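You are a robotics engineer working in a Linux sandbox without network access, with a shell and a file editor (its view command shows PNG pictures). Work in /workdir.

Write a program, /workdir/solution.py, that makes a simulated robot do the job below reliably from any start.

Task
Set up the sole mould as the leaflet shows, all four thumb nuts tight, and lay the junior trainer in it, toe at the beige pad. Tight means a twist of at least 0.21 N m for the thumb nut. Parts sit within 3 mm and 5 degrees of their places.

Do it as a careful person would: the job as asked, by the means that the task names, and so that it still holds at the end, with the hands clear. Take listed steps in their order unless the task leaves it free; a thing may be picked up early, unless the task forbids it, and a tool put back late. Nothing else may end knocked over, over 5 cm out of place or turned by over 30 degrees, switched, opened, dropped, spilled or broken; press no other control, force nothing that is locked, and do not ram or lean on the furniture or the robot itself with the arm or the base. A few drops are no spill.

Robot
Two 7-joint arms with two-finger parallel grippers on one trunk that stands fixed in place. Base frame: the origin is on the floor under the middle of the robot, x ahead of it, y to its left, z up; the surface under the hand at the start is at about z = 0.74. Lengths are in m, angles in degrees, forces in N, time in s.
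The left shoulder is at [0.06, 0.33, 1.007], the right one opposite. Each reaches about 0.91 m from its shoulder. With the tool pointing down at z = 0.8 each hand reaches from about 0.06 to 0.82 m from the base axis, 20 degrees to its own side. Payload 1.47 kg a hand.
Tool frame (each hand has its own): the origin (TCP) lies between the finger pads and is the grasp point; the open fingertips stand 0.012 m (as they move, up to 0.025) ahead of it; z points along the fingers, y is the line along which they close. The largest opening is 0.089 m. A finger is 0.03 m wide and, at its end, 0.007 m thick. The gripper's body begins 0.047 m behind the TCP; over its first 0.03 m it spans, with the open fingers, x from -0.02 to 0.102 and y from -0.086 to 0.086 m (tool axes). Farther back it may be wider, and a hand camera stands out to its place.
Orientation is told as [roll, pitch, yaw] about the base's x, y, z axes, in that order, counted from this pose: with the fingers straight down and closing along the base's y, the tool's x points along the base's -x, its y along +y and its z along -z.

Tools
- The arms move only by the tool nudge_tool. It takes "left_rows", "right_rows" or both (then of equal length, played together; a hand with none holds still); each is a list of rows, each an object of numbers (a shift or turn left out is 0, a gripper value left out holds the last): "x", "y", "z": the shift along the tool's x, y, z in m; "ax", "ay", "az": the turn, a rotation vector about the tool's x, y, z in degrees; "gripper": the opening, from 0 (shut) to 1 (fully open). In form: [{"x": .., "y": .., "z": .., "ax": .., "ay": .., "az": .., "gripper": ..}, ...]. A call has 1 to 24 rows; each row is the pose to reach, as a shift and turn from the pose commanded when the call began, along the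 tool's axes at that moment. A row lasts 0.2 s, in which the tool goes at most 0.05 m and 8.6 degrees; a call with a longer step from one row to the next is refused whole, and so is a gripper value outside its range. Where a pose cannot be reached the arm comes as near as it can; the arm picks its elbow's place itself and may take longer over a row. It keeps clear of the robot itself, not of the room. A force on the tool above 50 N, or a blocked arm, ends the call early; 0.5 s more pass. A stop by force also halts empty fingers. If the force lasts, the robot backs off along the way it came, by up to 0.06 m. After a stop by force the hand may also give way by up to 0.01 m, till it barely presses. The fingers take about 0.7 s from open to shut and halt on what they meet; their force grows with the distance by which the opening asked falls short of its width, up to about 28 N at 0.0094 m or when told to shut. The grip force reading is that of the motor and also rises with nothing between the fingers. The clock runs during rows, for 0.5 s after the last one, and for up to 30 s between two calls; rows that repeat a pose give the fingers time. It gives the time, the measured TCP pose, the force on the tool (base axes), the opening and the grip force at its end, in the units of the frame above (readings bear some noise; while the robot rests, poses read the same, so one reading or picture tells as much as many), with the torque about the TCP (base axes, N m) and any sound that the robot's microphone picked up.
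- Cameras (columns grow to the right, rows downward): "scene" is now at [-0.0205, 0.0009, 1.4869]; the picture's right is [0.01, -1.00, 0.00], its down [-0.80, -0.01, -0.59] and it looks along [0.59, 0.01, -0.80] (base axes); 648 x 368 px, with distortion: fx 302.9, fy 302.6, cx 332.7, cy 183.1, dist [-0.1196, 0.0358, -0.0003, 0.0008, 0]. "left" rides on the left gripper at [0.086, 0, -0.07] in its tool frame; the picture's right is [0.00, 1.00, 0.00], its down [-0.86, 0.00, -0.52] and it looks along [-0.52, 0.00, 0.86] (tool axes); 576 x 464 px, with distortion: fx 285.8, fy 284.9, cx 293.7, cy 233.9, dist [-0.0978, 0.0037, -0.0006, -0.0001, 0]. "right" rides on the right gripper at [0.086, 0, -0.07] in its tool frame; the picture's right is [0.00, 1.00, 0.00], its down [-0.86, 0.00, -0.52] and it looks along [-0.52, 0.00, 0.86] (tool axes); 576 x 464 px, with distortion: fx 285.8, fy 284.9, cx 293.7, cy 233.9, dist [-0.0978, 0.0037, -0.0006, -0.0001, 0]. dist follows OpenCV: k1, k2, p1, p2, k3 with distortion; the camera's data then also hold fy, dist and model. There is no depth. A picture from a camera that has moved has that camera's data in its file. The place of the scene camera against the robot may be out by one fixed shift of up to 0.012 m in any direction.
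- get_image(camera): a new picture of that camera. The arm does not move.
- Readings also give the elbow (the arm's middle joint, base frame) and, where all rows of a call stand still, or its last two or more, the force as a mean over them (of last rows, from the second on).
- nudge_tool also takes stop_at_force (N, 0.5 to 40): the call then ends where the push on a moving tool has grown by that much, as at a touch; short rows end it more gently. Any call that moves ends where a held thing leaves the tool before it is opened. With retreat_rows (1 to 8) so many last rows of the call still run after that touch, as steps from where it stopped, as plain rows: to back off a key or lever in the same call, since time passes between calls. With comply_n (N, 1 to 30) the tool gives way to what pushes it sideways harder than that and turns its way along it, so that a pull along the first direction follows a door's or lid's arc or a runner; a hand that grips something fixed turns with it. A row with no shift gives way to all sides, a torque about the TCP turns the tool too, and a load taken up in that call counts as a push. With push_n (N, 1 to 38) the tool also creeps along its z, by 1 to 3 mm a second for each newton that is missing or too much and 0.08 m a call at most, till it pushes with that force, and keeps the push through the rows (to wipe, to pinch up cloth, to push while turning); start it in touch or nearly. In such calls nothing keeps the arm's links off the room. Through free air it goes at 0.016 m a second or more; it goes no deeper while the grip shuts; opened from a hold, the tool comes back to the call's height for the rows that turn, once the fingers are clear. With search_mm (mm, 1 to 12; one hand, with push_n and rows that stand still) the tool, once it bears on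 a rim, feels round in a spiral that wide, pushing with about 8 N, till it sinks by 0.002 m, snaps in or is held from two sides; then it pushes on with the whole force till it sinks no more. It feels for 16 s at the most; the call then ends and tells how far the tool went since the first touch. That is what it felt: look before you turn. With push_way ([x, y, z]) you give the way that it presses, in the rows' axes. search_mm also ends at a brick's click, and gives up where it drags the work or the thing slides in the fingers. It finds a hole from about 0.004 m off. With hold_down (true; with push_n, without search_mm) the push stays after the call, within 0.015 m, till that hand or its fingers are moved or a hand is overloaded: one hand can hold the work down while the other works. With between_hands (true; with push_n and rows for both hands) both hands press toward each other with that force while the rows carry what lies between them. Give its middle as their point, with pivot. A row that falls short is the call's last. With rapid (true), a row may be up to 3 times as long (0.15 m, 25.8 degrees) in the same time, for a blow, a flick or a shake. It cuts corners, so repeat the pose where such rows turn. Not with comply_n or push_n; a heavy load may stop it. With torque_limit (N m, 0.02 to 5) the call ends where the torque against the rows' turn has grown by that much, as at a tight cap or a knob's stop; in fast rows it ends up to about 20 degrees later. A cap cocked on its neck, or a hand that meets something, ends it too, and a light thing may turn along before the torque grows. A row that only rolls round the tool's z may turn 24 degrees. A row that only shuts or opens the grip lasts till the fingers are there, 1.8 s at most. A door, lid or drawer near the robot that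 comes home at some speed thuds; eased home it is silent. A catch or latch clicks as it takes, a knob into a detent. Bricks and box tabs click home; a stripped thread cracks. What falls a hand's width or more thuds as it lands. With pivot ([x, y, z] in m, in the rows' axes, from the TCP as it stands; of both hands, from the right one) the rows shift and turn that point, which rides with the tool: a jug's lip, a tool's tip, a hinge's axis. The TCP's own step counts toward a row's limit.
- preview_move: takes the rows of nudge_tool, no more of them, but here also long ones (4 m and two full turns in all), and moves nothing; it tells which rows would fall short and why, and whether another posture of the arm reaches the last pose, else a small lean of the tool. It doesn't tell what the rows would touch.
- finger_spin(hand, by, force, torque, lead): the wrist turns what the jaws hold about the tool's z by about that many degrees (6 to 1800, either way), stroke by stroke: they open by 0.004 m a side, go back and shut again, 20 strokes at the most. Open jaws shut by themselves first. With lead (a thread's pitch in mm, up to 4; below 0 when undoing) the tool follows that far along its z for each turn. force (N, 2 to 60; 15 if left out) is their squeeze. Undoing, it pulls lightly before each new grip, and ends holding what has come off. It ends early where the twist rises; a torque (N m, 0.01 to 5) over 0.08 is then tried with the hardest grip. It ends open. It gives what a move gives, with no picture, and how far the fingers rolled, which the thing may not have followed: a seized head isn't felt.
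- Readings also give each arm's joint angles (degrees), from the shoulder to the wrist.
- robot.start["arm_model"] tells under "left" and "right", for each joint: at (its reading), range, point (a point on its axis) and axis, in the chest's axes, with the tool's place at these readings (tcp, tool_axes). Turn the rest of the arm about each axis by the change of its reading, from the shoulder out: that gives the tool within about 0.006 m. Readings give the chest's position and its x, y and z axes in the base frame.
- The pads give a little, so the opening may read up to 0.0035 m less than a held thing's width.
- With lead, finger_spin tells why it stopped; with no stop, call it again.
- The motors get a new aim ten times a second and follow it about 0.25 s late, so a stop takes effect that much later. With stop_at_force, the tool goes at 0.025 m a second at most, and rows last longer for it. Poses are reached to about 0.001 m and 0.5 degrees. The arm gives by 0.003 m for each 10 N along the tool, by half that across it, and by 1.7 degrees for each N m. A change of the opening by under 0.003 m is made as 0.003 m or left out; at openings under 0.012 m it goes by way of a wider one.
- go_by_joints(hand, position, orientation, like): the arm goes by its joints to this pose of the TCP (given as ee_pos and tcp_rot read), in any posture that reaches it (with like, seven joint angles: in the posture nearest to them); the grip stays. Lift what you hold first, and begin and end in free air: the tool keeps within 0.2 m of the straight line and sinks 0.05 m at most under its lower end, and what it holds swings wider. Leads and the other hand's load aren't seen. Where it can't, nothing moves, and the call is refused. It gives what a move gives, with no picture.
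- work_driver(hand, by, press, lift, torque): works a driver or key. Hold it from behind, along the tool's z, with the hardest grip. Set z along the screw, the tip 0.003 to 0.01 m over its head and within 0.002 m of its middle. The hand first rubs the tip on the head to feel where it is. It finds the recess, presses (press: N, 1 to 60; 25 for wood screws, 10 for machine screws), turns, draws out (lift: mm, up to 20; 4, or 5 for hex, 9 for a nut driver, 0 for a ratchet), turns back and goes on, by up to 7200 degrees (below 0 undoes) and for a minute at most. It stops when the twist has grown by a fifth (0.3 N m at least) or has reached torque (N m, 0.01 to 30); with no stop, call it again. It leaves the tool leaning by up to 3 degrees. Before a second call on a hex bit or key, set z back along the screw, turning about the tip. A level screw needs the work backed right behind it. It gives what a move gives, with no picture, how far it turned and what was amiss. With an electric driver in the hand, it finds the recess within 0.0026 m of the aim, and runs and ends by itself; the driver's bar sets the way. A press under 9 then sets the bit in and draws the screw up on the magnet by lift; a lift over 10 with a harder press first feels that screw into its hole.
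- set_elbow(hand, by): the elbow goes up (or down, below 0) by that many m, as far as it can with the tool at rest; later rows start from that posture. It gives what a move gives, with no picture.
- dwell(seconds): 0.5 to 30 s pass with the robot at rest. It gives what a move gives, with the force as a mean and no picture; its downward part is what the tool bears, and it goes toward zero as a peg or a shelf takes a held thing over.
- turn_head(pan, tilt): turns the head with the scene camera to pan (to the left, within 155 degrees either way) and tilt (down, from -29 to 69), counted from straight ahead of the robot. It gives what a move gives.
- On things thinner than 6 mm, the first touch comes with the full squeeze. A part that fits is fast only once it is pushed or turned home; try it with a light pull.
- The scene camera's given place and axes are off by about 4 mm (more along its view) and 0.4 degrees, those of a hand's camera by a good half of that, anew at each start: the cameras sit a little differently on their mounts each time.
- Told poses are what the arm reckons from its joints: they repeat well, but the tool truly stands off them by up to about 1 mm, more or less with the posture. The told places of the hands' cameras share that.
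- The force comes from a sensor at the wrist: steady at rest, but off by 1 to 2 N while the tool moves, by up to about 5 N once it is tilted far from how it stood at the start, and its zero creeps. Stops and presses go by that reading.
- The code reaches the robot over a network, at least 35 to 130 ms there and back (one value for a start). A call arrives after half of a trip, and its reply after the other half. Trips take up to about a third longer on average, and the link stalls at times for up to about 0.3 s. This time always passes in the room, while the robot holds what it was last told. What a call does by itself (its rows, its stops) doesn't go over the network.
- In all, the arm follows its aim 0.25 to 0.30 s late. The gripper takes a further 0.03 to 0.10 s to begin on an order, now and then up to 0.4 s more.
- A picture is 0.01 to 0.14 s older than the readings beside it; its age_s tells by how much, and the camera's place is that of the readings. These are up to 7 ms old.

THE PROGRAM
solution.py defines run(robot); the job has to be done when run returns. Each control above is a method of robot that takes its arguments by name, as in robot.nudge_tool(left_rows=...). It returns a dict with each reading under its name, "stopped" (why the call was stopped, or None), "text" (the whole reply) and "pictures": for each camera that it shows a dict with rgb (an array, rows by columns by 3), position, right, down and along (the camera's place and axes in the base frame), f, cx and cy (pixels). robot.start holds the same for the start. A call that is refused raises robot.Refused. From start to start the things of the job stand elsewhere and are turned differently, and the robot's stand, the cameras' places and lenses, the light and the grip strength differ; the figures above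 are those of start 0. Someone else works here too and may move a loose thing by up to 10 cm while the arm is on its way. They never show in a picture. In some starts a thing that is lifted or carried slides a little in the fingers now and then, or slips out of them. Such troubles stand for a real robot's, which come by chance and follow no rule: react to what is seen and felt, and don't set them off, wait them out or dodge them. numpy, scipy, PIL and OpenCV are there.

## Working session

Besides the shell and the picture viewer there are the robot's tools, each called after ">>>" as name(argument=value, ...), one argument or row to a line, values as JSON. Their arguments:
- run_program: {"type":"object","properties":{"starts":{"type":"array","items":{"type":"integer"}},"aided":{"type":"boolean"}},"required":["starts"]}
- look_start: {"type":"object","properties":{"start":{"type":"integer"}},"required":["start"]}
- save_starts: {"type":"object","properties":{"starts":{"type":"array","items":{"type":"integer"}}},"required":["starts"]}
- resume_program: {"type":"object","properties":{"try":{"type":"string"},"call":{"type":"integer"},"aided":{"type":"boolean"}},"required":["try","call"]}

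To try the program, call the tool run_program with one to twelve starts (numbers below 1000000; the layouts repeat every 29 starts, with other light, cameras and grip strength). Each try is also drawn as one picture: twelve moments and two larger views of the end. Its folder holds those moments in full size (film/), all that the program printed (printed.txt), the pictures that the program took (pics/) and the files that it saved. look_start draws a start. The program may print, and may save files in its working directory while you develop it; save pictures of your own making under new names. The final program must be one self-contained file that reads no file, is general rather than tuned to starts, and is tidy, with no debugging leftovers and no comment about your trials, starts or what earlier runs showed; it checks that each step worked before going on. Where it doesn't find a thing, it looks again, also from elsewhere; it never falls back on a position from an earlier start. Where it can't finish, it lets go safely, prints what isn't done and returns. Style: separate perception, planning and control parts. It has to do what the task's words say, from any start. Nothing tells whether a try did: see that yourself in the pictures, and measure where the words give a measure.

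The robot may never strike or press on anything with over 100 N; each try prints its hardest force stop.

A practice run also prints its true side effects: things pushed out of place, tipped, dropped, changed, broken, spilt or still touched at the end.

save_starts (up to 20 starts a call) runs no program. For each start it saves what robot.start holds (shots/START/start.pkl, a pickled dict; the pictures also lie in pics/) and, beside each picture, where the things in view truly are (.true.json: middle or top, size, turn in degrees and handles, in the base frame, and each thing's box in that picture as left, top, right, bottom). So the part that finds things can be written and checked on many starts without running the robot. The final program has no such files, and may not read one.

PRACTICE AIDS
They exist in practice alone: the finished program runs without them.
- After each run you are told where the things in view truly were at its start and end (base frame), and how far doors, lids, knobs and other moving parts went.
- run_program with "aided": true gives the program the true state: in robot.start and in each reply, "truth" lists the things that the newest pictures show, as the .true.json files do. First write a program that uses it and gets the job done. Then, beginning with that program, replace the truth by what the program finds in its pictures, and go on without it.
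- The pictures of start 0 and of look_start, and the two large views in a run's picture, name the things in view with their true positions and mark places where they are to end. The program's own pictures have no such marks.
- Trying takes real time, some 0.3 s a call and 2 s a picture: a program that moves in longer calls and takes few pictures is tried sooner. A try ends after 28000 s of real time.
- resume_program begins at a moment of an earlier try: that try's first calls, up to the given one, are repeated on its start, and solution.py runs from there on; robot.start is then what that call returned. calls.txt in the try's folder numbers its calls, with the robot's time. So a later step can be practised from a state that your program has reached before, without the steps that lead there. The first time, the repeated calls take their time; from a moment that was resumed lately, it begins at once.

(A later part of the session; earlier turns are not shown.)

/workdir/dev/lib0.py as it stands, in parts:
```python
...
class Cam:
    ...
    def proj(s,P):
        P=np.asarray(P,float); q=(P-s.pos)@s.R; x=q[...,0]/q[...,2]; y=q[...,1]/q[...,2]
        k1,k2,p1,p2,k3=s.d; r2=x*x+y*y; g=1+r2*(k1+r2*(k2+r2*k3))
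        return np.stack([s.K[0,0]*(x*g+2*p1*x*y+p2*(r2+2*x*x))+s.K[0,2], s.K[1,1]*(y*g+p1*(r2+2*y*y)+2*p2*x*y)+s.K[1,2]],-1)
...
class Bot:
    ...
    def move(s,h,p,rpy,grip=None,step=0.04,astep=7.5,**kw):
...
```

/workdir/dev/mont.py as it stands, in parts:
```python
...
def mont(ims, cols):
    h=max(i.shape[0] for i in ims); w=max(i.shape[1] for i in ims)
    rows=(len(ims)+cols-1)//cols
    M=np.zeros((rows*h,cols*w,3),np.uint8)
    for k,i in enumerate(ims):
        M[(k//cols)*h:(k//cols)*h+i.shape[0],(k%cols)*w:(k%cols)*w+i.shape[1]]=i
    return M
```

```bash
cd /workdir; grep -v -E "^(left_|right_|chest|head|time)" runs/005_start0/printed.txt | cut -c1-330 | head -125; tail -5 runs/005_start0/calls.txt | cut -c1-200
```

```text
r [ 0.3  -0.45  1.05] err [-0.3  0.1 -0.5] [-0.1 -0.  -0. ] None [10.0, -47.7, -24.1, 138.1, -17.7, 87.0, -69.3] roll -90 reach 0.348 [-0.1, 0.3, 0.1]
taken ['stopped', 'text', 'taken', 'truth', 'pictures']
l [0.506 0.05  0.937] err [0.1 0.6 0.1] [-0.1  0.1 -0. ] None [41.7, 12.4, -10.5, 106.8, 2.7, 61.1, -152.1] roll 150 reach 0.484 [0.1, -0.3, 0.1]
l [0.556 0.06  0.918] err [-0.4 -0.9 -1. ] [ 0.1 -0.   0. ] None [45.3, 21.5, -19.2, 98.6, 7.7, 61.3, -94.9] roll 90 reach 0.513 [-0.3, -0.3, 0.1]
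l [0.523 0.075 0.914] err [0.4 0.7 1. ] [-0.1 -0.1 -0.2] None [51.9, 8.3, -23.9, 119.6, 5.3, 42.7, -49.0] roll 45 reach 0.433 [0.2, -0.7, 0.1]
l [0.493 0.082 0.905] err [-0.6 -0.6 -0.1] [ 0.1 -0.   0.1] None [54.1, -1.0, -24.2, 136.4, -1.3, 24.5, 1.2] roll 0 reach 0.359 [0.0, -0.7, 0.5]
l [0.544 0.04  0.918] err [ 0.2  1.  -0.8] [0.2 0.2 0.1] None [58.0, 23.6, -31.9, 98.1, 13.7, 62.5, 81.0] roll -90 reach 0.513 [-0.1, 0.0, 0.2]
l [0.556 0.04  0.918] err [ 0.3 -0.8  0.5] [-0.4 -0.1  0. ] None [64.8, 28.3, -42.3, 95.1, 21.1, 64.5, 136.5] roll -150 reach 0.523 [-0.3, -0.4, 0.0]
l [0.652 0.045 0.873] err [0.4 0.1 0.1] [ 0.2 -0.1 -0.1] None [49.6, 32.2, -27.1, 99.8, 22.9, 32.6, 75.1] roll -90 reach 0.506 [0.1, -0.6, 0.4]
l [0.626 0.082 0.852] err [1.  1.  0.2] [ 0.1 -0.  -0.1] None [28.8, 23.0, -4.5, 120.4, 8.9, 6.7, -7.2] roll 0 reach 0.429 [0.5, -1.4, 0.7]
l [0.671 0.089 0.873] err [-0.1  0.8 -0. ] [ 0.  -0.   0.3] None [10.3, 29.6, 12.4, 100.7, -9.8, 30.6, -83.4] roll 90 reach 0.506 [0.3, -0.2, 0.4]
skip base 150 0 [0.72399708 0.05310089 0.8802113 ]
l [0.474 0.048 0.88 ] err [-0.4 -1.1 -0.2] [ 0.1 -0.1  0.1] None [4.3, 13.6, 31.7, 117.4, -9.3, 51.2, -143.0] roll 150 reach 0.442 [-0.5, 0.0, 0.0]
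l [0.451 0.074 0.88 ] err [ 0.2  0.8 -0.6] [ 0.2 -0.  -0.1] None [10.1, 6.5, 23.5, 125.1, -3.6, 49.1, -57.5] roll 60 reach 0.410 [-0.1, -0.2, 0.0]
l [0.426 0.053 0.88 ] err [0.2 0.  0.3] [-0.2  0.   0.2] None [16.6, 4.7, 20.7, 127.0, -2.0, 48.6, 31.6] roll -30 reach 0.401 [-0.1, 0.0, 0.0]
l [0.407 0.258 0.878] err [ 0.7 -0.2  0.6] [-0.3  0.1 -0.3] None [-0.8, -14.9, 12.4, 147.8, 4.7, 47.0, 115.8] roll -120 reach 0.303 [0.0, 0.0, -0.1]
l [0.346 0.294 0.87 ] err [ 0.1  0.4 -0.4] [ 0.2 -0.3 -0.2] None [16.3, -39.5, -11.9, 171.2, -12.9, 36.0, 8.8] roll 0 reach 0.185 [-0.1, -0.5, 0.4]
l [0.414 0.315 0.878] err [ 0.6  0.1 -0.4] [ 0.1 -0.1  0.5] None [47.2, -20.3, -44.4, 147.5, -19.0, 48.8, -104.6] roll 120 reach 0.303 [0.0, -0.3, 0.0]
l [0.448 0.455 0.854] err [-0.3 -0.3 -0.5] [ 0.   0.  -0.3] None [43.1, -3.9, -60.9, 139.5, -5.0, 42.5, -116.5] roll 120 reach 0.345 [-0.1, -0.6, 0.1]
l [0.391 0.412 0.846] err [-0.1  0.1 -0.5] [-0.2  0.5 -0.2] None [10.2, -21.6, -27.9, 162.4, -20.8, 26.7, 14.5] roll 0 reach 0.225 [-0.1, -0.5, 0.5]
l [0.461 0.399 0.854] err [ 0.1 -0.5  0.5] [-0.1  0.1 -0. ] None [-0.3, -1.9, -9.4, 139.3, -0.4, 42.7, 120.3] roll -120 reach 0.345 [0.4, 0.2, 0.4]
l [0.649 0.541 0.844] err [ 1.  -0.2  2. ] [ 0.1 -0.3 -0.2] None [-9.1, 32.2, -12.3, 96.4, 8.9, 44.0, 114.3] roll -120 reach 0.521 [0.0, -0.6, 0.3]
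skip toeplate 0 25 [0.57253947 0.54052314 0.81990886]
l [0.627 0.594 0.844] err [-0.1 -0.3  0.5] [-0.1 -0.2  0.1] None [-45.7, 34.2, 24.7, 96.1, -18.5, 45.4, -108.4] roll 120 reach 0.521 [0.2, -0.4, 0.5]
l [0.617 0.297 0.878] err [ 0.5 -0.4 -0.5] [ 0.3 -0.1 -0.2] None [-29.8, 26.9, 38.6, 102.9, -20.0, 57.1, -106.7] roll 120 reach 0.496 [-0.1, -0.1, 0.2]
l [0.548 0.276 0.87 ] err [ 0.2 -0.5 -0.7] [-0.  -0.1 -0.2] None [-19.6, 5.3, 25.9, 132.7, -4.3, 30.5, 2.9] roll -0 reach 0.376 [-0.1, -0.6, 0.6]
l [0.61  0.24  0.878] err [-0.4 -0.3 -0. ] [0.2 0.2 0.1] None [-2.1, 22.4, 13.0, 103.2, -6.2, 55.3, 124.4] roll -120 reach 0.496 [0.0, -0.1, 0.2]
l [0.764 0.232 0.862] err [-0.7 -0.8 -1.9] [ 0.1 -0.1  0.2] None [2.8, 49.5, 8.9, 64.3, -8.5, 58.8, 124.2] roll -120 reach 0.608 [0.0, -0.6, 0.3]
l [0.697 0.267 0.838] err [ 0.8 -0.2  0.4] [-0.4  0.2  0.1] None [-22.1, 32.6, 28.5, 108.7, -36.0, 20.4, 25.3] roll 0 reach 0.467 [0.4, -0.8, 0.8]
l [0.77  0.288 0.862] err [ 0.5  0.4 -0.4] [ 0.1 -0.1 -0. ] None [-22.4, 59.5, 49.3, 61.6, -44.9, 67.6, -101.4] roll 120 reach 0.608 [0.1, -0.4, 0.4]
l [0.6  0.35 0.95] err [-0.6  0.4 -0.5] [-0.  -0.2  0.3] None [-68.5, 24.9, 74.3, 110.7, -28.6, 56.6, -105.8] roll 126 reach 0.466 [-0.1, -0.4, 0.8]
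l [0.3  0.45 1.05] err [0.8 0.5 0.9] [ 0.   0.1 -0.2] None [-149.4, 56.0, 145.3, 136.3, -28.3, 94.0, -56.3] roll 90 reach 0.348 [0.2, -0.1, 0.1]
r [0.506 0.051 0.937] err [-0.7  0.3 -0.3] [-0.1 -0.   0.1] None [55.3, 24.7, -18.1, 90.4, 8.1, 66.2, -155.1] roll -150 reach 0.540 [0.3, -0.1, 0.4]
r [0.557 0.041 0.918] err [-0.2 -0.3  0.4] [ 0.3 -0.   0.1] None [56.6, 34.2, -27.3, 81.4, 16.3, 68.1, -99.5] roll -90 reach 0.567 [0.7, 0.2, 0.2]
r [0.527 0.022 0.914] err [-0.4  0.5 -1.1] [-0.1 -0.1 -0.2] None [70.9, 21.8, -37.9, 105.8, 18.1, 47.8, -56.7] roll -45 reach 0.486 [0.5, 0.2, 0.1]
r [0.498 0.01  0.905] err [ 0.2 -0.6  1.1] [ 0.3 -0.2 -0.1] None [85.1, 12.8, -48.0, 124.2, 19.4, 28.0, -13.9] roll 0 reach 0.412 [0.5, 0.7, 0.0]
r [0.543 0.059 0.918] err [ 0.5  0.3 -0.9] [-0.1  0.2  0.1] None [75.0, 44.3, -54.2, 79.2, 35.9, 74.8, 70.3] roll 90 reach 0.567 [0.5, 0.0, 0.4]
r [0.554 0.061 0.918] err [0.1 0.3 0.6] [0.  0.  0.1] None [76.2, 50.5, -62.0, 75.1, 43.9, 79.3, 127.5] roll 150 reach 0.576 [0.6, -0.2, 0.4]
r [0.652 0.049 0.873] err [-0.6 -0.2 -0.1] [-0.1  0.1  0.1] None [68.5, 49.8, -50.1, 83.8, 49.1, 46.8, 63.4] roll 90 reach 0.552 [0.4, 0.4, 0.1]
r [0.63  0.009 0.852] err [ 0.2  0.5 -0.9] [-0.  -0.1 -0. ] None [60.3, 34.9, -30.3, 105.9, 46.1, 17.4, -32.9] roll -0 reach 0.474 [0.4, 0.4, 0.2]
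r [0.676 0.008 0.873] err [-0.   0.   0.9] [ 0.   0.  -0.2] None [44.1, 39.3, -19.8, 86.1, 20.4, 37.6, -101.7] roll -90 reach 0.552 [0.5, 0.1, 0.4]
skip base -150 0 [0.7241964  0.04990219 0.8802113 ]
r [0.474 0.055 0.88 ] err [-1.  -1.4 -0.9] [ 0.  -0.1  0.2] None [48.7, 22.8, -6.5, 101.9, 3.0, 55.3, -152.3] roll -150 reach 0.504 [0.3, -0.7, 0.3]
r [0.455 0.026 0.88 ] err [0.7 0.3 0.8] [ 0.2 -0.2 -0.2] None [59.8, 17.9, -19.4, 110.0, 7.4, 53.0, -65.0] roll -60 reach 0.472 [0.7, -0.1, 0.5]
r [0.427 0.044 0.88 ] err [ 0.2 -0.1 -0.1] [-0.1  0.3  0.2] None [76.1, 18.5, -33.3, 111.7, 12.6, 53.6, 20.9] roll 30 reach 0.463 [0.7, -0.3, 0.9]
r [ 0.647 -0.136  0.845] err [1.  0.9 1.2] [ 0.2 -0.1  0.3] None [29.5, 36.4, -14.5, 87.3, 10.4, 57.4, -126.5] roll -120 reach 0.549 [0.4, -0.3, 0.4]
r [ 0.575 -0.133  0.837] err [ 0.1 -0.4 -0.1] [-0.1  0.2 -0.1] None [56.6, 22.8, -36.7, 119.4, 24.7, 32.2, -17.2] roll 0 reach 0.429 [0.4, 0.2, 0.3]
r [ 0.627 -0.083  0.845] err [-1.1 -0.2  0.4] [ 0.1 -0.   0.1] None [60.1, 47.7, -51.2, 85.9, 39.3, 65.5, 97.9] roll 120 reach 0.549 [0.6, -0.4, 0.4]
r [ 0.424 -0.108  0.886] err [0.4 0.4 1.2] [-0.   0.1 -0.1] None [129.1, 12.4, -99.4, 132.7, 15.9, 50.5, 107.8] roll 120 reach 0.373 [0.4, -0.2, 0.5]
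r [ 0.38  -0.164  0.878] err [ 0.3  0.2 -0.2] [-0.3  0.2  0.3] None [158.5, 31.6, -128.1, 155.2, 39.4, 39.7, -29.0] roll -0 reach 0.254 [0.4, -0.3, 0.6]
r [ 0.451 -0.159  0.886] err [-0.  -0.5  1. ] [ 0.2 -0.1 -0. ] None [147.7, 4.0, -124.5, 133.5, 4.5, 48.6, -123.5] roll -120 reach 0.373 [0.1, -0.1, 0.5]
r [ 0.508 -0.256  0.88 ] err [0.2 0.4 0.2] [ 0.1 -0.  -0. ] None [137.3, -5.9, -127.2, 127.9, -6.0, 48.6, -115.4] roll -120 reach 0.397 [0.2, 0.0, 0.7]
r [ 0.448 -0.25   0.872] err [-0.4 -0.8 -0.5] [-0.2 -0.  -0.2] None [140.7, 20.1, -126.9, 150.3, 29.0, 33.0, -21.0] roll 0 reach 0.286 [0.3, 0.2, 0.5]
r [ 0.501 -0.22   0.88 ] err [-0.7  0.6 -0.2] [-0.3  0.2  0.3] None [93.8, 30.5, -85.5, 125.7, 36.5, 57.8, 93.0] roll 120 reach 0.397 [0.2, -0.1, 0.5]
r [ 0.698 -0.232  0.853] err [ 0.4 -0.9  0.7] [ 0.1 -0.4 -0.2] None [50.0, 51.2, -57.9, 87.4, 49.4, 59.7, 93.2] roll 120 reach 0.542 [0.4, 0.2, 0.3]
skip nut 0 25 [ 0.6307268  -0.26757676  0.82890886]
r [ 0.704 -0.288  0.853] err [ 0.1 -0.9  0.8] [ 0.1 -0.2 -0.3] None [19.3, 36.3, -19.9, 89.8, 16.1, 48.4, -129.4] roll -120 reach 0.542 [0.5, 0.2, 0.5]
r [ 0.583 -0.411  0.95 ] err [ 0.2 -0.5  0.2] [ 0.   0.  -0.1] None [16.2, 13.5, -27.5, 104.7, 6.9, 63.5, -124.8] roll -120 reach 0.491 [0.4, -0.1, 0.6]
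r [ 0.528 -0.385  0.942] err [0.1 0.8 0.6] [ 0.1  0.3 -0.2] None [20.6, -6.5, -26.8, 131.0, -4.3, 43.2, 3.5] roll 0 reach 0.381 [0.4, -0.1, 0.1]
r [ 0.587 -0.374  0.95 ] err [ 0.3  0.2 -0.5] [-0.2  0.   0. ] None [26.3, 14.3, -34.0, 104.8, 8.6, 63.5, 114.0] roll 120 reach 0.491 [0.0, -0.2, 0.5]
r [ 0.42 -0.45  0.95] err [ 0.1 -0.4 -1.2] [-0.1 -0.3  0.2] None [24.1, -21.3, -39.3, 136.5, -15.2, 60.9, 12.4] roll 0 reach 0.358 [0.5, -0.1, 0.5]
{'stopped': None, 'text': 'right hand would fall short: row 2 (row 2: the arm is stretched; short by 0.183 m and 0.0 degrees; no clear posture reaches the last pose from here)', 'right hand would fall short': 'row 2 (row 2: the arm is stretched; short by 0.183 m and 0.0 degrees; no clear posture reaches the last pose from here)'
r [ 0.38 -0.43  0.79] err [-0.8  0.1  1. ] [-0.1  0.1  0.1] None [25.6, -6.2, -44.5, 156.3, -9.4, 28.6, 7.8] roll 1 reach 0.261 [0.4, -0.3, 0.0]
r [ 0.38 -0.43  0.79] err [0.7 0.3 0.5] [ 0.2  0.  -0.2] None [25.9, -5.9, -44.7, 156.1, -8.3, 28.4, 7.2] roll 1 reach 0.261 [0.5, -0.3, 0.5]
r [ 0.38 -0.43  0.79] err [-0.1  0.1  0. ] [ 0.2  0.  -0.1] None [25.8, -5.9, -44.7, 156.2, -8.4, 28.3, 7.2] roll 1 reach 0.261 [0.2, -0.4, 0.3]
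r [ 0.38 -0.43  0.79] err [-0.1  0.2  0. ] [-0.3  0.  -0.1] None [25.6, -5.9, -44.4, 156.3, -9.4, 28.1, 8.3] roll 1 reach 0.261 [0.5, -0.3, 0.4]
r [ 0.38 -0.43  0.79] err [ 0.1 -0.9  0. ] [ 0.2  0.  -0.1] None [25.8, -5.8, -44.8, 156.2, -8.2, 28.3, 6.9] roll 1 reach 0.261 [0.5, -0.2, 0.5]
[0.3801, -0.431, 0.79] [-0.2, -0.1, 161.5]
[0.3801, -0.431, 0.79] [-0.2, -0.1, 161.5]
[0.3801, -0.431, 0.79] [-0.2, -0.1, 161.5]
[0.3809, -0.4308, 0.7899] [-0.2, -0.1, 161.5]
[0.3809, -0.4308, 0.7899] [-0.2, -0.1, 161.5]
[0.3809, -0.4308, 0.7899] [-0.2, -0.1, 161.5]
[0.3819, -0.4307, 0.7899] [-0.2, -0.1, 161.5]
[0.3818, -0.4307, 0.7899] [-0.2, -0.1, 161.5]
[0.3818, -0.4307, 0.7899] [-0.2, -0.1, 161.5]
[0.3818, -0.4306, 0.7899] [-0.2, -0.1, 161.5]
[0.381, -0.4308, 0.7898] [-0.2, -0.1, 161.5]
[0.3811, -0.4309, 0.7899] [-0.2, -0.1, 161.5]
[0.3811, -0.4309, 0.7899] [-0.2, -0.1, 161.5]
[0.38, -0.4307, 0.79] [-0.2, -0.1, 161.5]
[0.38, -0.4308, 0.79] [-0.2, -0.1, 161.5]
[0.38, -0.4308, 0.79] [-0.2, -0.1, 161.5]
1 0.0887 0.1 [0.3798, -0.4304, 0.7526] [0.2, -0.3, 0.3] [0.4, 0.1, 1.7] stopped in row 12 (right hand): the force on the tool changed by as much as was asked; the commanded pose now lies on the row's line, as far along as the tool got
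0.8 0.0707 0.2 [0.3803, -0.4298, 0.7586] [0.3, -0.4, 0.4] [0.5, -0.3, 1.0] stopped in row 8 (right hand): the force on the tool changed by as much as was asked; the commanded pose now lies on the row's line, as far along as the tool got
0.6 0.0533 0.2 [0.3801, -0.43, 0.7625] [0.5, -0.3, 0.1] [0.4, -0.2, 0.9] stopped in row 7 (right hand): the force on the tool changed by as much as was asked; the commanded pose now lies on the row's line, as far along as the tool got
0.4 0.036 0.0 [0.3804, -0.4296, 0.7648] [0.1, -0.2, 0.1] [0.0, -0.3, 0.7] stopped in row 6 (right hand): the force on the tool changed by as much as was asked; the commanded pose now lies on the row's line, as far along as the tool got
0.25 0.022 0.0 [0.3797, -0.4299, 0.7653] [0.3, -0.1, 0.1] [0.1, -0.5, 0.3] stopped in row 5 (right hand): the force on the tool changed by as much as was asked; the commanded pose now lies on the row's line, as far along as the tool got
0.1 0.0081 0.2 [0.3809, -0.4301, 0.7653] [0.3, -0.2, 0.2] [0.0, -0.4, 0.7] stopped in row 6 (right hand): the force on the tool changed by as much as was asked; the commanded pose now lies on the row's line, as far along as the tool got
0 0.0 21.9 [0.379, -0.4295, 0.7646] [0.1, -0.1, 0.1] [0.1, -0.4, 0.5] stopped in row 6 (right hand): the force on the tool changed by as much as was asked; the commanded pose now lies on the row's line, as far along as the tool got
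right joints allow a turn about the tool's z of: [220.0, -170.0]
stopped in row 6 (right hand): the force on the tool changed by as much as was asked; the commanded pose now lies on the row's line, as far along as the tool got
r [ 0.38 -0.43  0.79] err [ 0.7 -0.2 -0.4] [ 0.3 -0.1 -0.1] None [26.3, -5.7, -45.3, 156.2, -8.0, 28.1, 6.8] roll 1 reach 0.261 [0.3, -0.3, 0.3]
203 277.7 s nudge_tool
204 278.9 s nudge_tool
205 279.0 s get_image
206 280.8 s nudge_tool
207 281.6 s nudge_tool
```

```bash
cd /workdir
python3 - <<'E'
import sys; sys.path.insert(0,'dev')
from lib0 import *; from mont import *
L=pickle.load(open('runs/005_start0/views.pkl','rb'))
print([(i,n,h) for i,(n,h,p,r,t) in enumerate(L)])
print(set(x['name'] for l in L for x in l[4]))
def g(i): 
    im=L[i][2]['rgb'][:340,70:510,::-1].copy(); cv2.putText(im,str(i),(5,25),0,0.8,(0,0,255),2); return im
cv2.imwrite('tmp/a.png',cv2.resize(mont([g(i) for i,l in enumerate(L) if l[1]=='left' and l[0] not in('base','first')],4),None,fx=0.9,fy=0.9,interpolation=cv2.INTER_AREA))
cv2.imwrite('tmp/b.png',cv2.resize(mont([g(i) for i,l in enumerate(L) if l[1]=='right' and l[0] not in('base','grip')],4),None,fx=0.9,fy=0.9,interpolation=cv2.INTER_AREA))
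E
```

```text
[(0, 'first', 'left'), (1, 'base', 'left'), (2, 'base', 'left'), (3, 'base', 'left'), (4, 'base', 'left'), (5, 'base', 'left'), (6, 'base', 'left'), (7, 'base', 'left'), (8, 'base', 'left'), (9, 'base', 'left'), (10, 'base', 'left'), (11, 'base', 'left'), (12, 'base', 'left'), (13, 'heelpad', 'left'), (14, 'heelpad', 'left'), (15, 'heelpad', 'left'), (16, 'heelplate', 'left'), (17, 'heelplate', 'left'), (18, 'heelplate', 'left'), (19, 'toeplate', 'left'), (20, 'toeplate', 'left'), (21, 'toepad', 'left'), (22, 'toepad', 'left'), (23, 'toepad', 'left'), (24, 'block', 'left'), (25, 'block', 'left'), (26, 'block', 'left'), (27, 'base', 'right'), (28, 'base', 'right'), (29, 'base', 'right'), (30, 'base', 'right'), (31, 'base', 'right'), (32, 'base', 'right'), (33, 'base', 'right'), (34, 'base', 'right'), (35, 'base', 'right'), (36, 'base', 'right'), (37, 'base', 'right'), (38, 'base', 'right'), (39, 'cover', 'right'), (40, 'cover', 'right'), (41, 'cover', 'right'), (42, 'yellow', 'right'), (43, 'yellow', 'right'), (44, 'yellow', 'right'), (45, 'sole', 'right'), (46, 'sole', 'right'), (47, 'sole', 'right'), (48, 'nut', 'right'), (49, 'nut', 'right'), (50, 'shoe', 'right'), (51, 'shoe', 'right'), (52, 'shoe', 'right'), (53, 'grip', 'right'), (54, 'grip', 'right'), (55, 'grip', 'right'), (56, 'grip', 'right'), (57, 'grip', 'right'), (58, 'grip', 'right'), (59, 'grip', 'right')]
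{'junior trainer', 'slotted cover', 'yellow side pad', 'wall block', 'beige toe pad', 'heel clamp plate', 'brown sole pad', 'toe clamp plate', 'grey heel pad'}
```

View /workdir/tmp/a.png

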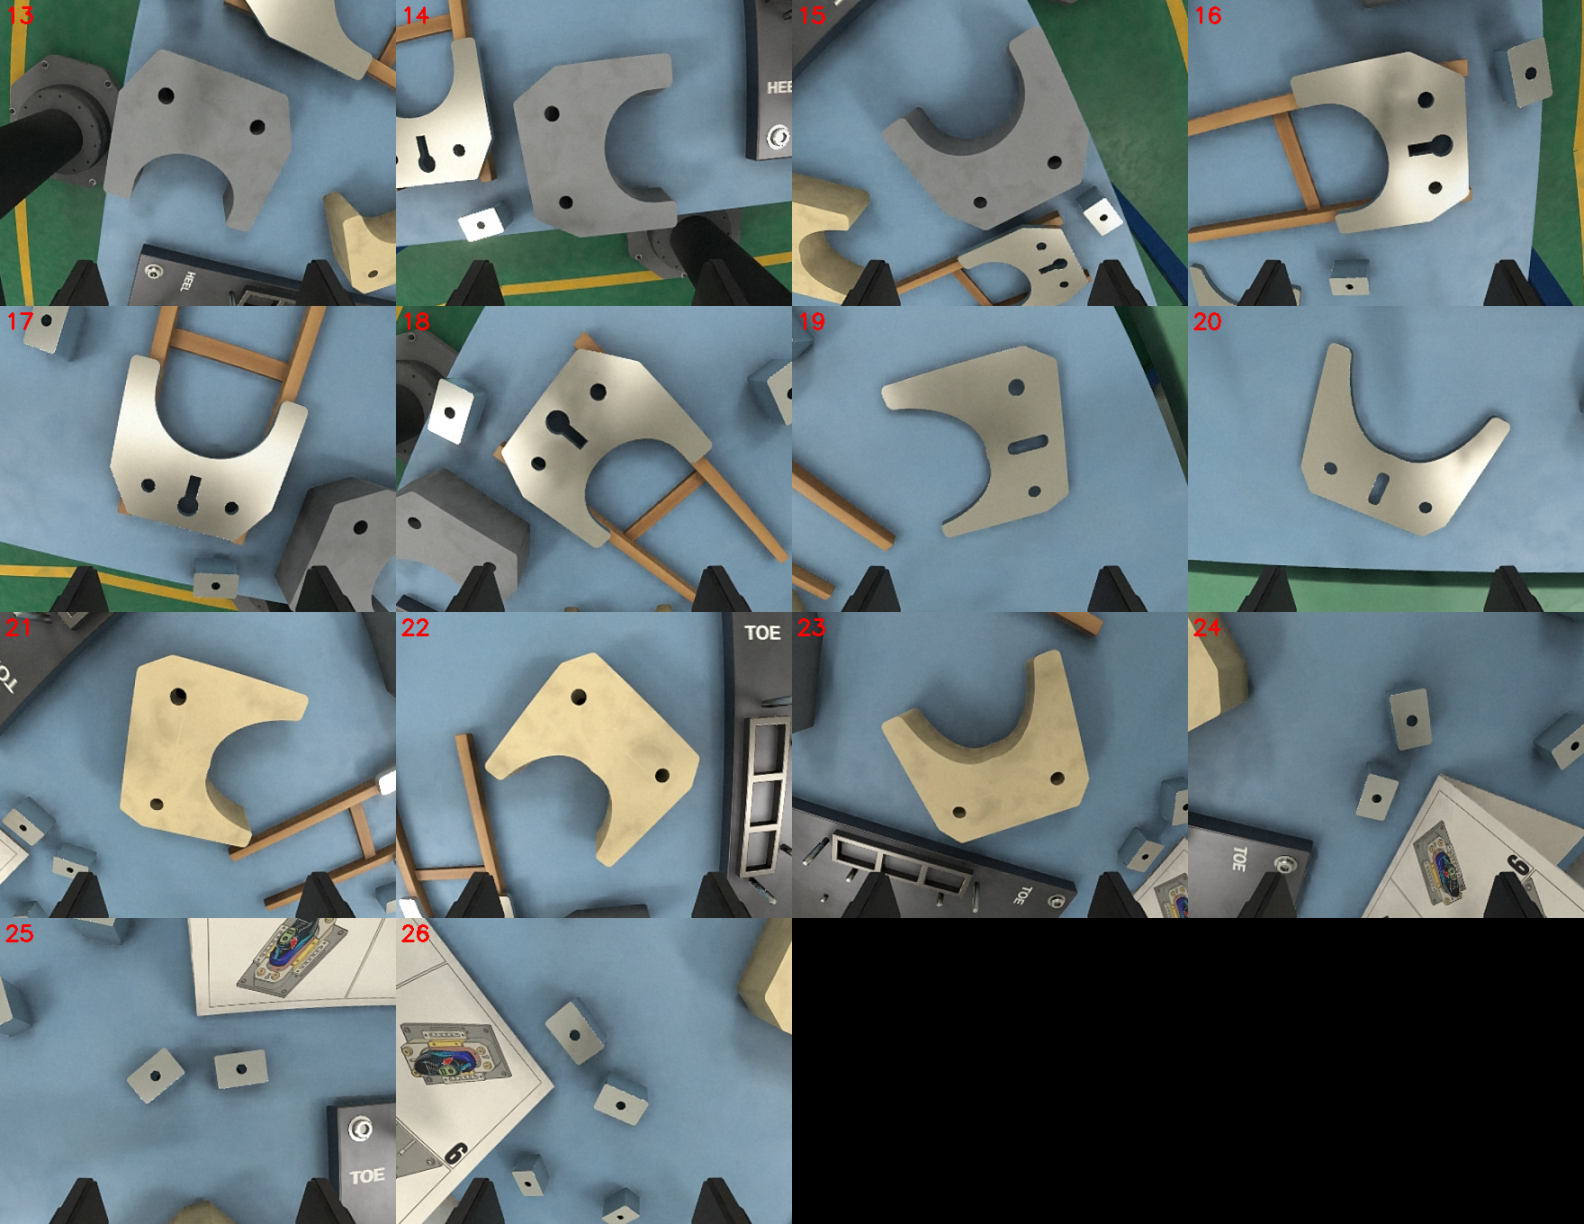

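View /workdir/tmp/b.png

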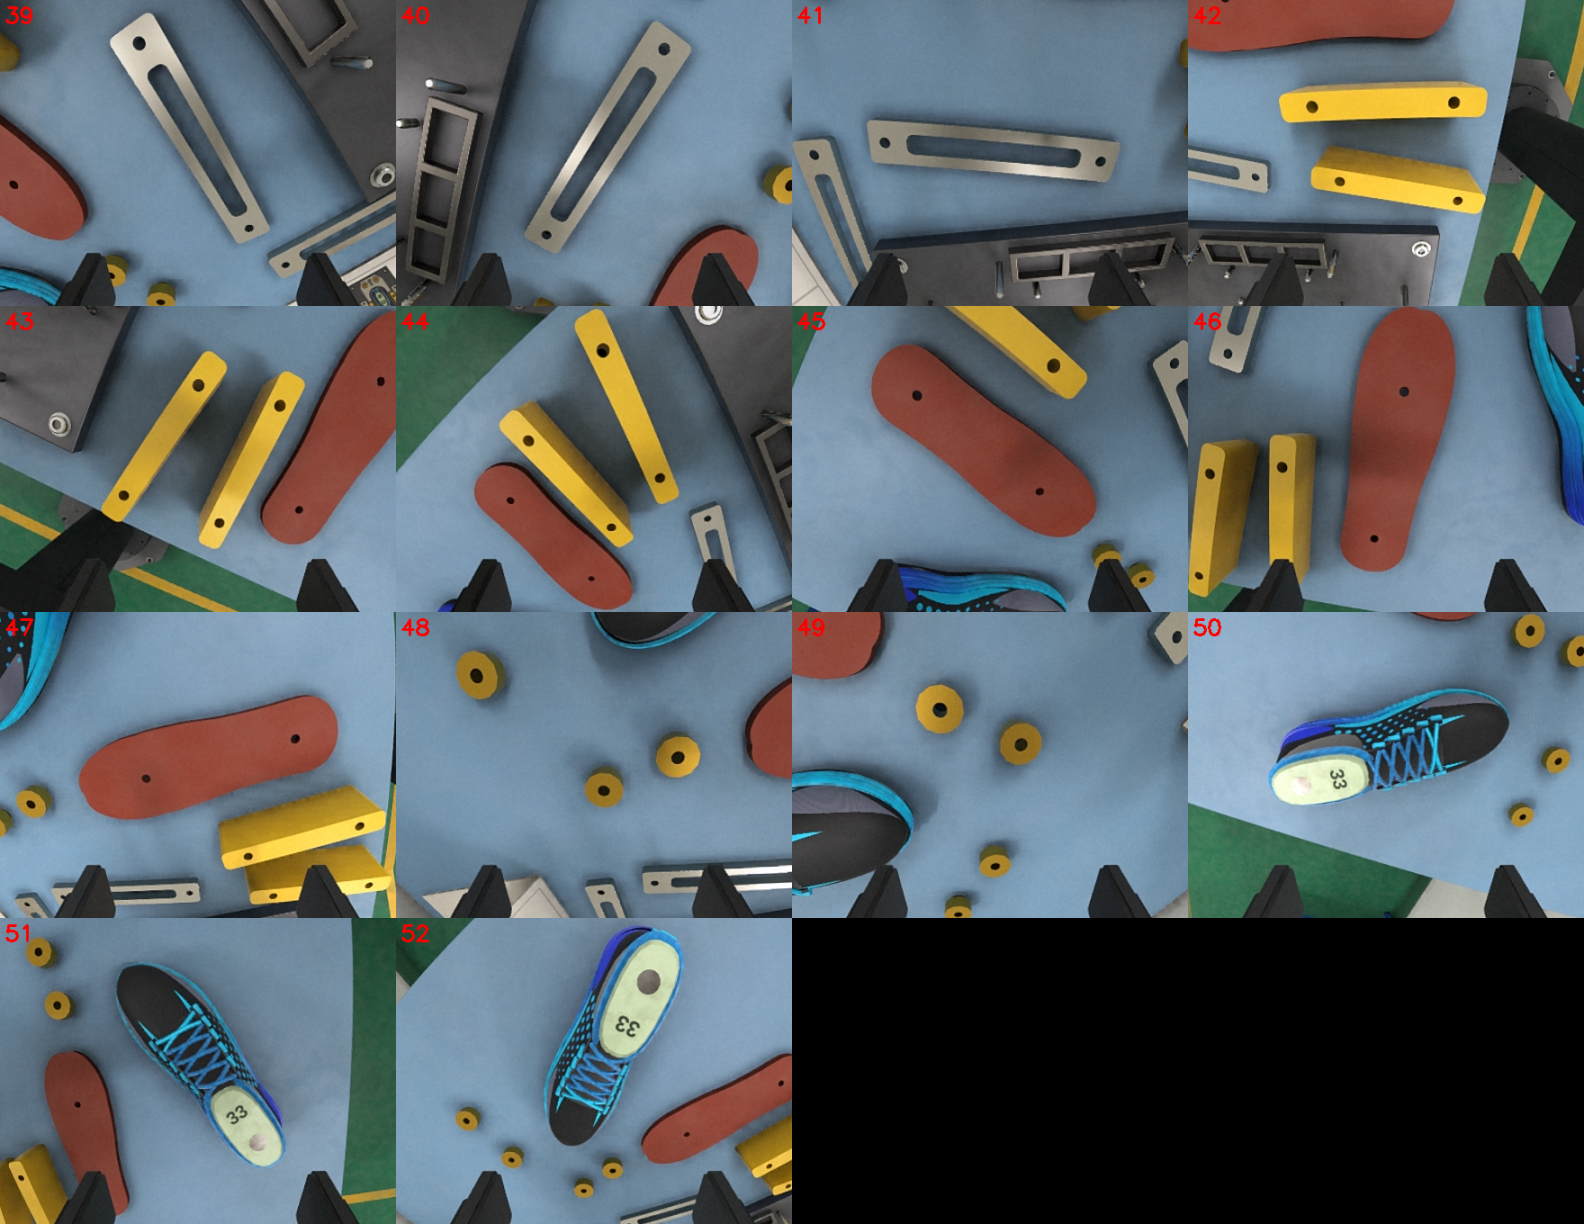

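```bash
cd /workdir; cat > dev/orth.py <<'E'
import sys; sys.path.insert(0,'/workdir/dev')
from lib0 import *; from mont import *
def local(c,ctr,yaw,z,hx,hy,res,grid=0.01):
    xs=np.arange(-hx,hx,res)+res/2; ys=np.arange(hy,-hy,-res)-res/2
    X,Y=np.meshgrid(xs,ys); a=np.radians(yaw)
    P=np.stack([ctr[0]+X*np.cos(a)-Y*np.sin(a),ctr[1]+X*np.sin(a)+Y*np.cos(a),np.full_like(X,z)],-1)
    uv=c.proj(P).astype(np.float32); im=cv2.remap(c.rgb,uv[...,0],uv[...,1],cv2.INTER_CUBIC)[...,::-1].copy()
    if grid:
        o=im.copy()
        for k in range(-30,31):
            u=int(round((k*grid+hx)/res)); v=int(round((hy-k*grid)/res)); col=(0,0,255) if k==0 else (255,255,0) if k%5==0 else (0,255,0)
            cv2.line(o,(u,0),(u,9999),col,1); cv2.line(o,(0,v),(9999,v),col,1)
        im=cv2.addWeighted(im,0.7,o,0.3,0)
    return im
E
python3 - <<'E'
import sys; sys.path.insert(0,'dev')
from orth import *
L=pickle.load(open('runs/005_start0/views.pkl','rb'))
C=lambda i:Cam(L[i][2])
r=0.0002
cv2.imwrite('tmp/a.png',mont([local(C(14),(0.397,0.288),179,0.782,0.07,0.06,r),local(C(17),(0.441,0.424),-92,0.758,0.07,0.06,r),local(C(22),(0.599,0.27),-138,0.782,0.07,0.06,r),local(C(19),(0.637,0.567),-27,0.746,0.07,0.06,r)],2))
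r=0.0002
cv2.imwrite('tmp/b.png',np.hstack([local(C(47),(0.495,-0.24),-90,0.75,0.045,0.12,r),local(C(41),(0.623,-0.115),-102,0.749,0.025,0.12,r),local(C(42),(0.433,-0.17),-87,0.79,0.02,0.12,r),np.vstack([local(C(26),(0.767,0.29),-146,0.764,0.025,0.03,r),local(C(24),(0.767,0.29),-146,0.764,0.025,0.03,r),local(C(48),(0.68,-0.245),0,0.754,0.025,0.06,r)])]))
cv2.imwrite('tmp/c.png',np.hstack([local(C(i),(0.57,0.047),-90,0.754,0.115,0.2,0.00033) for i in (4,30)]))
E
```

```text
(no output)
```

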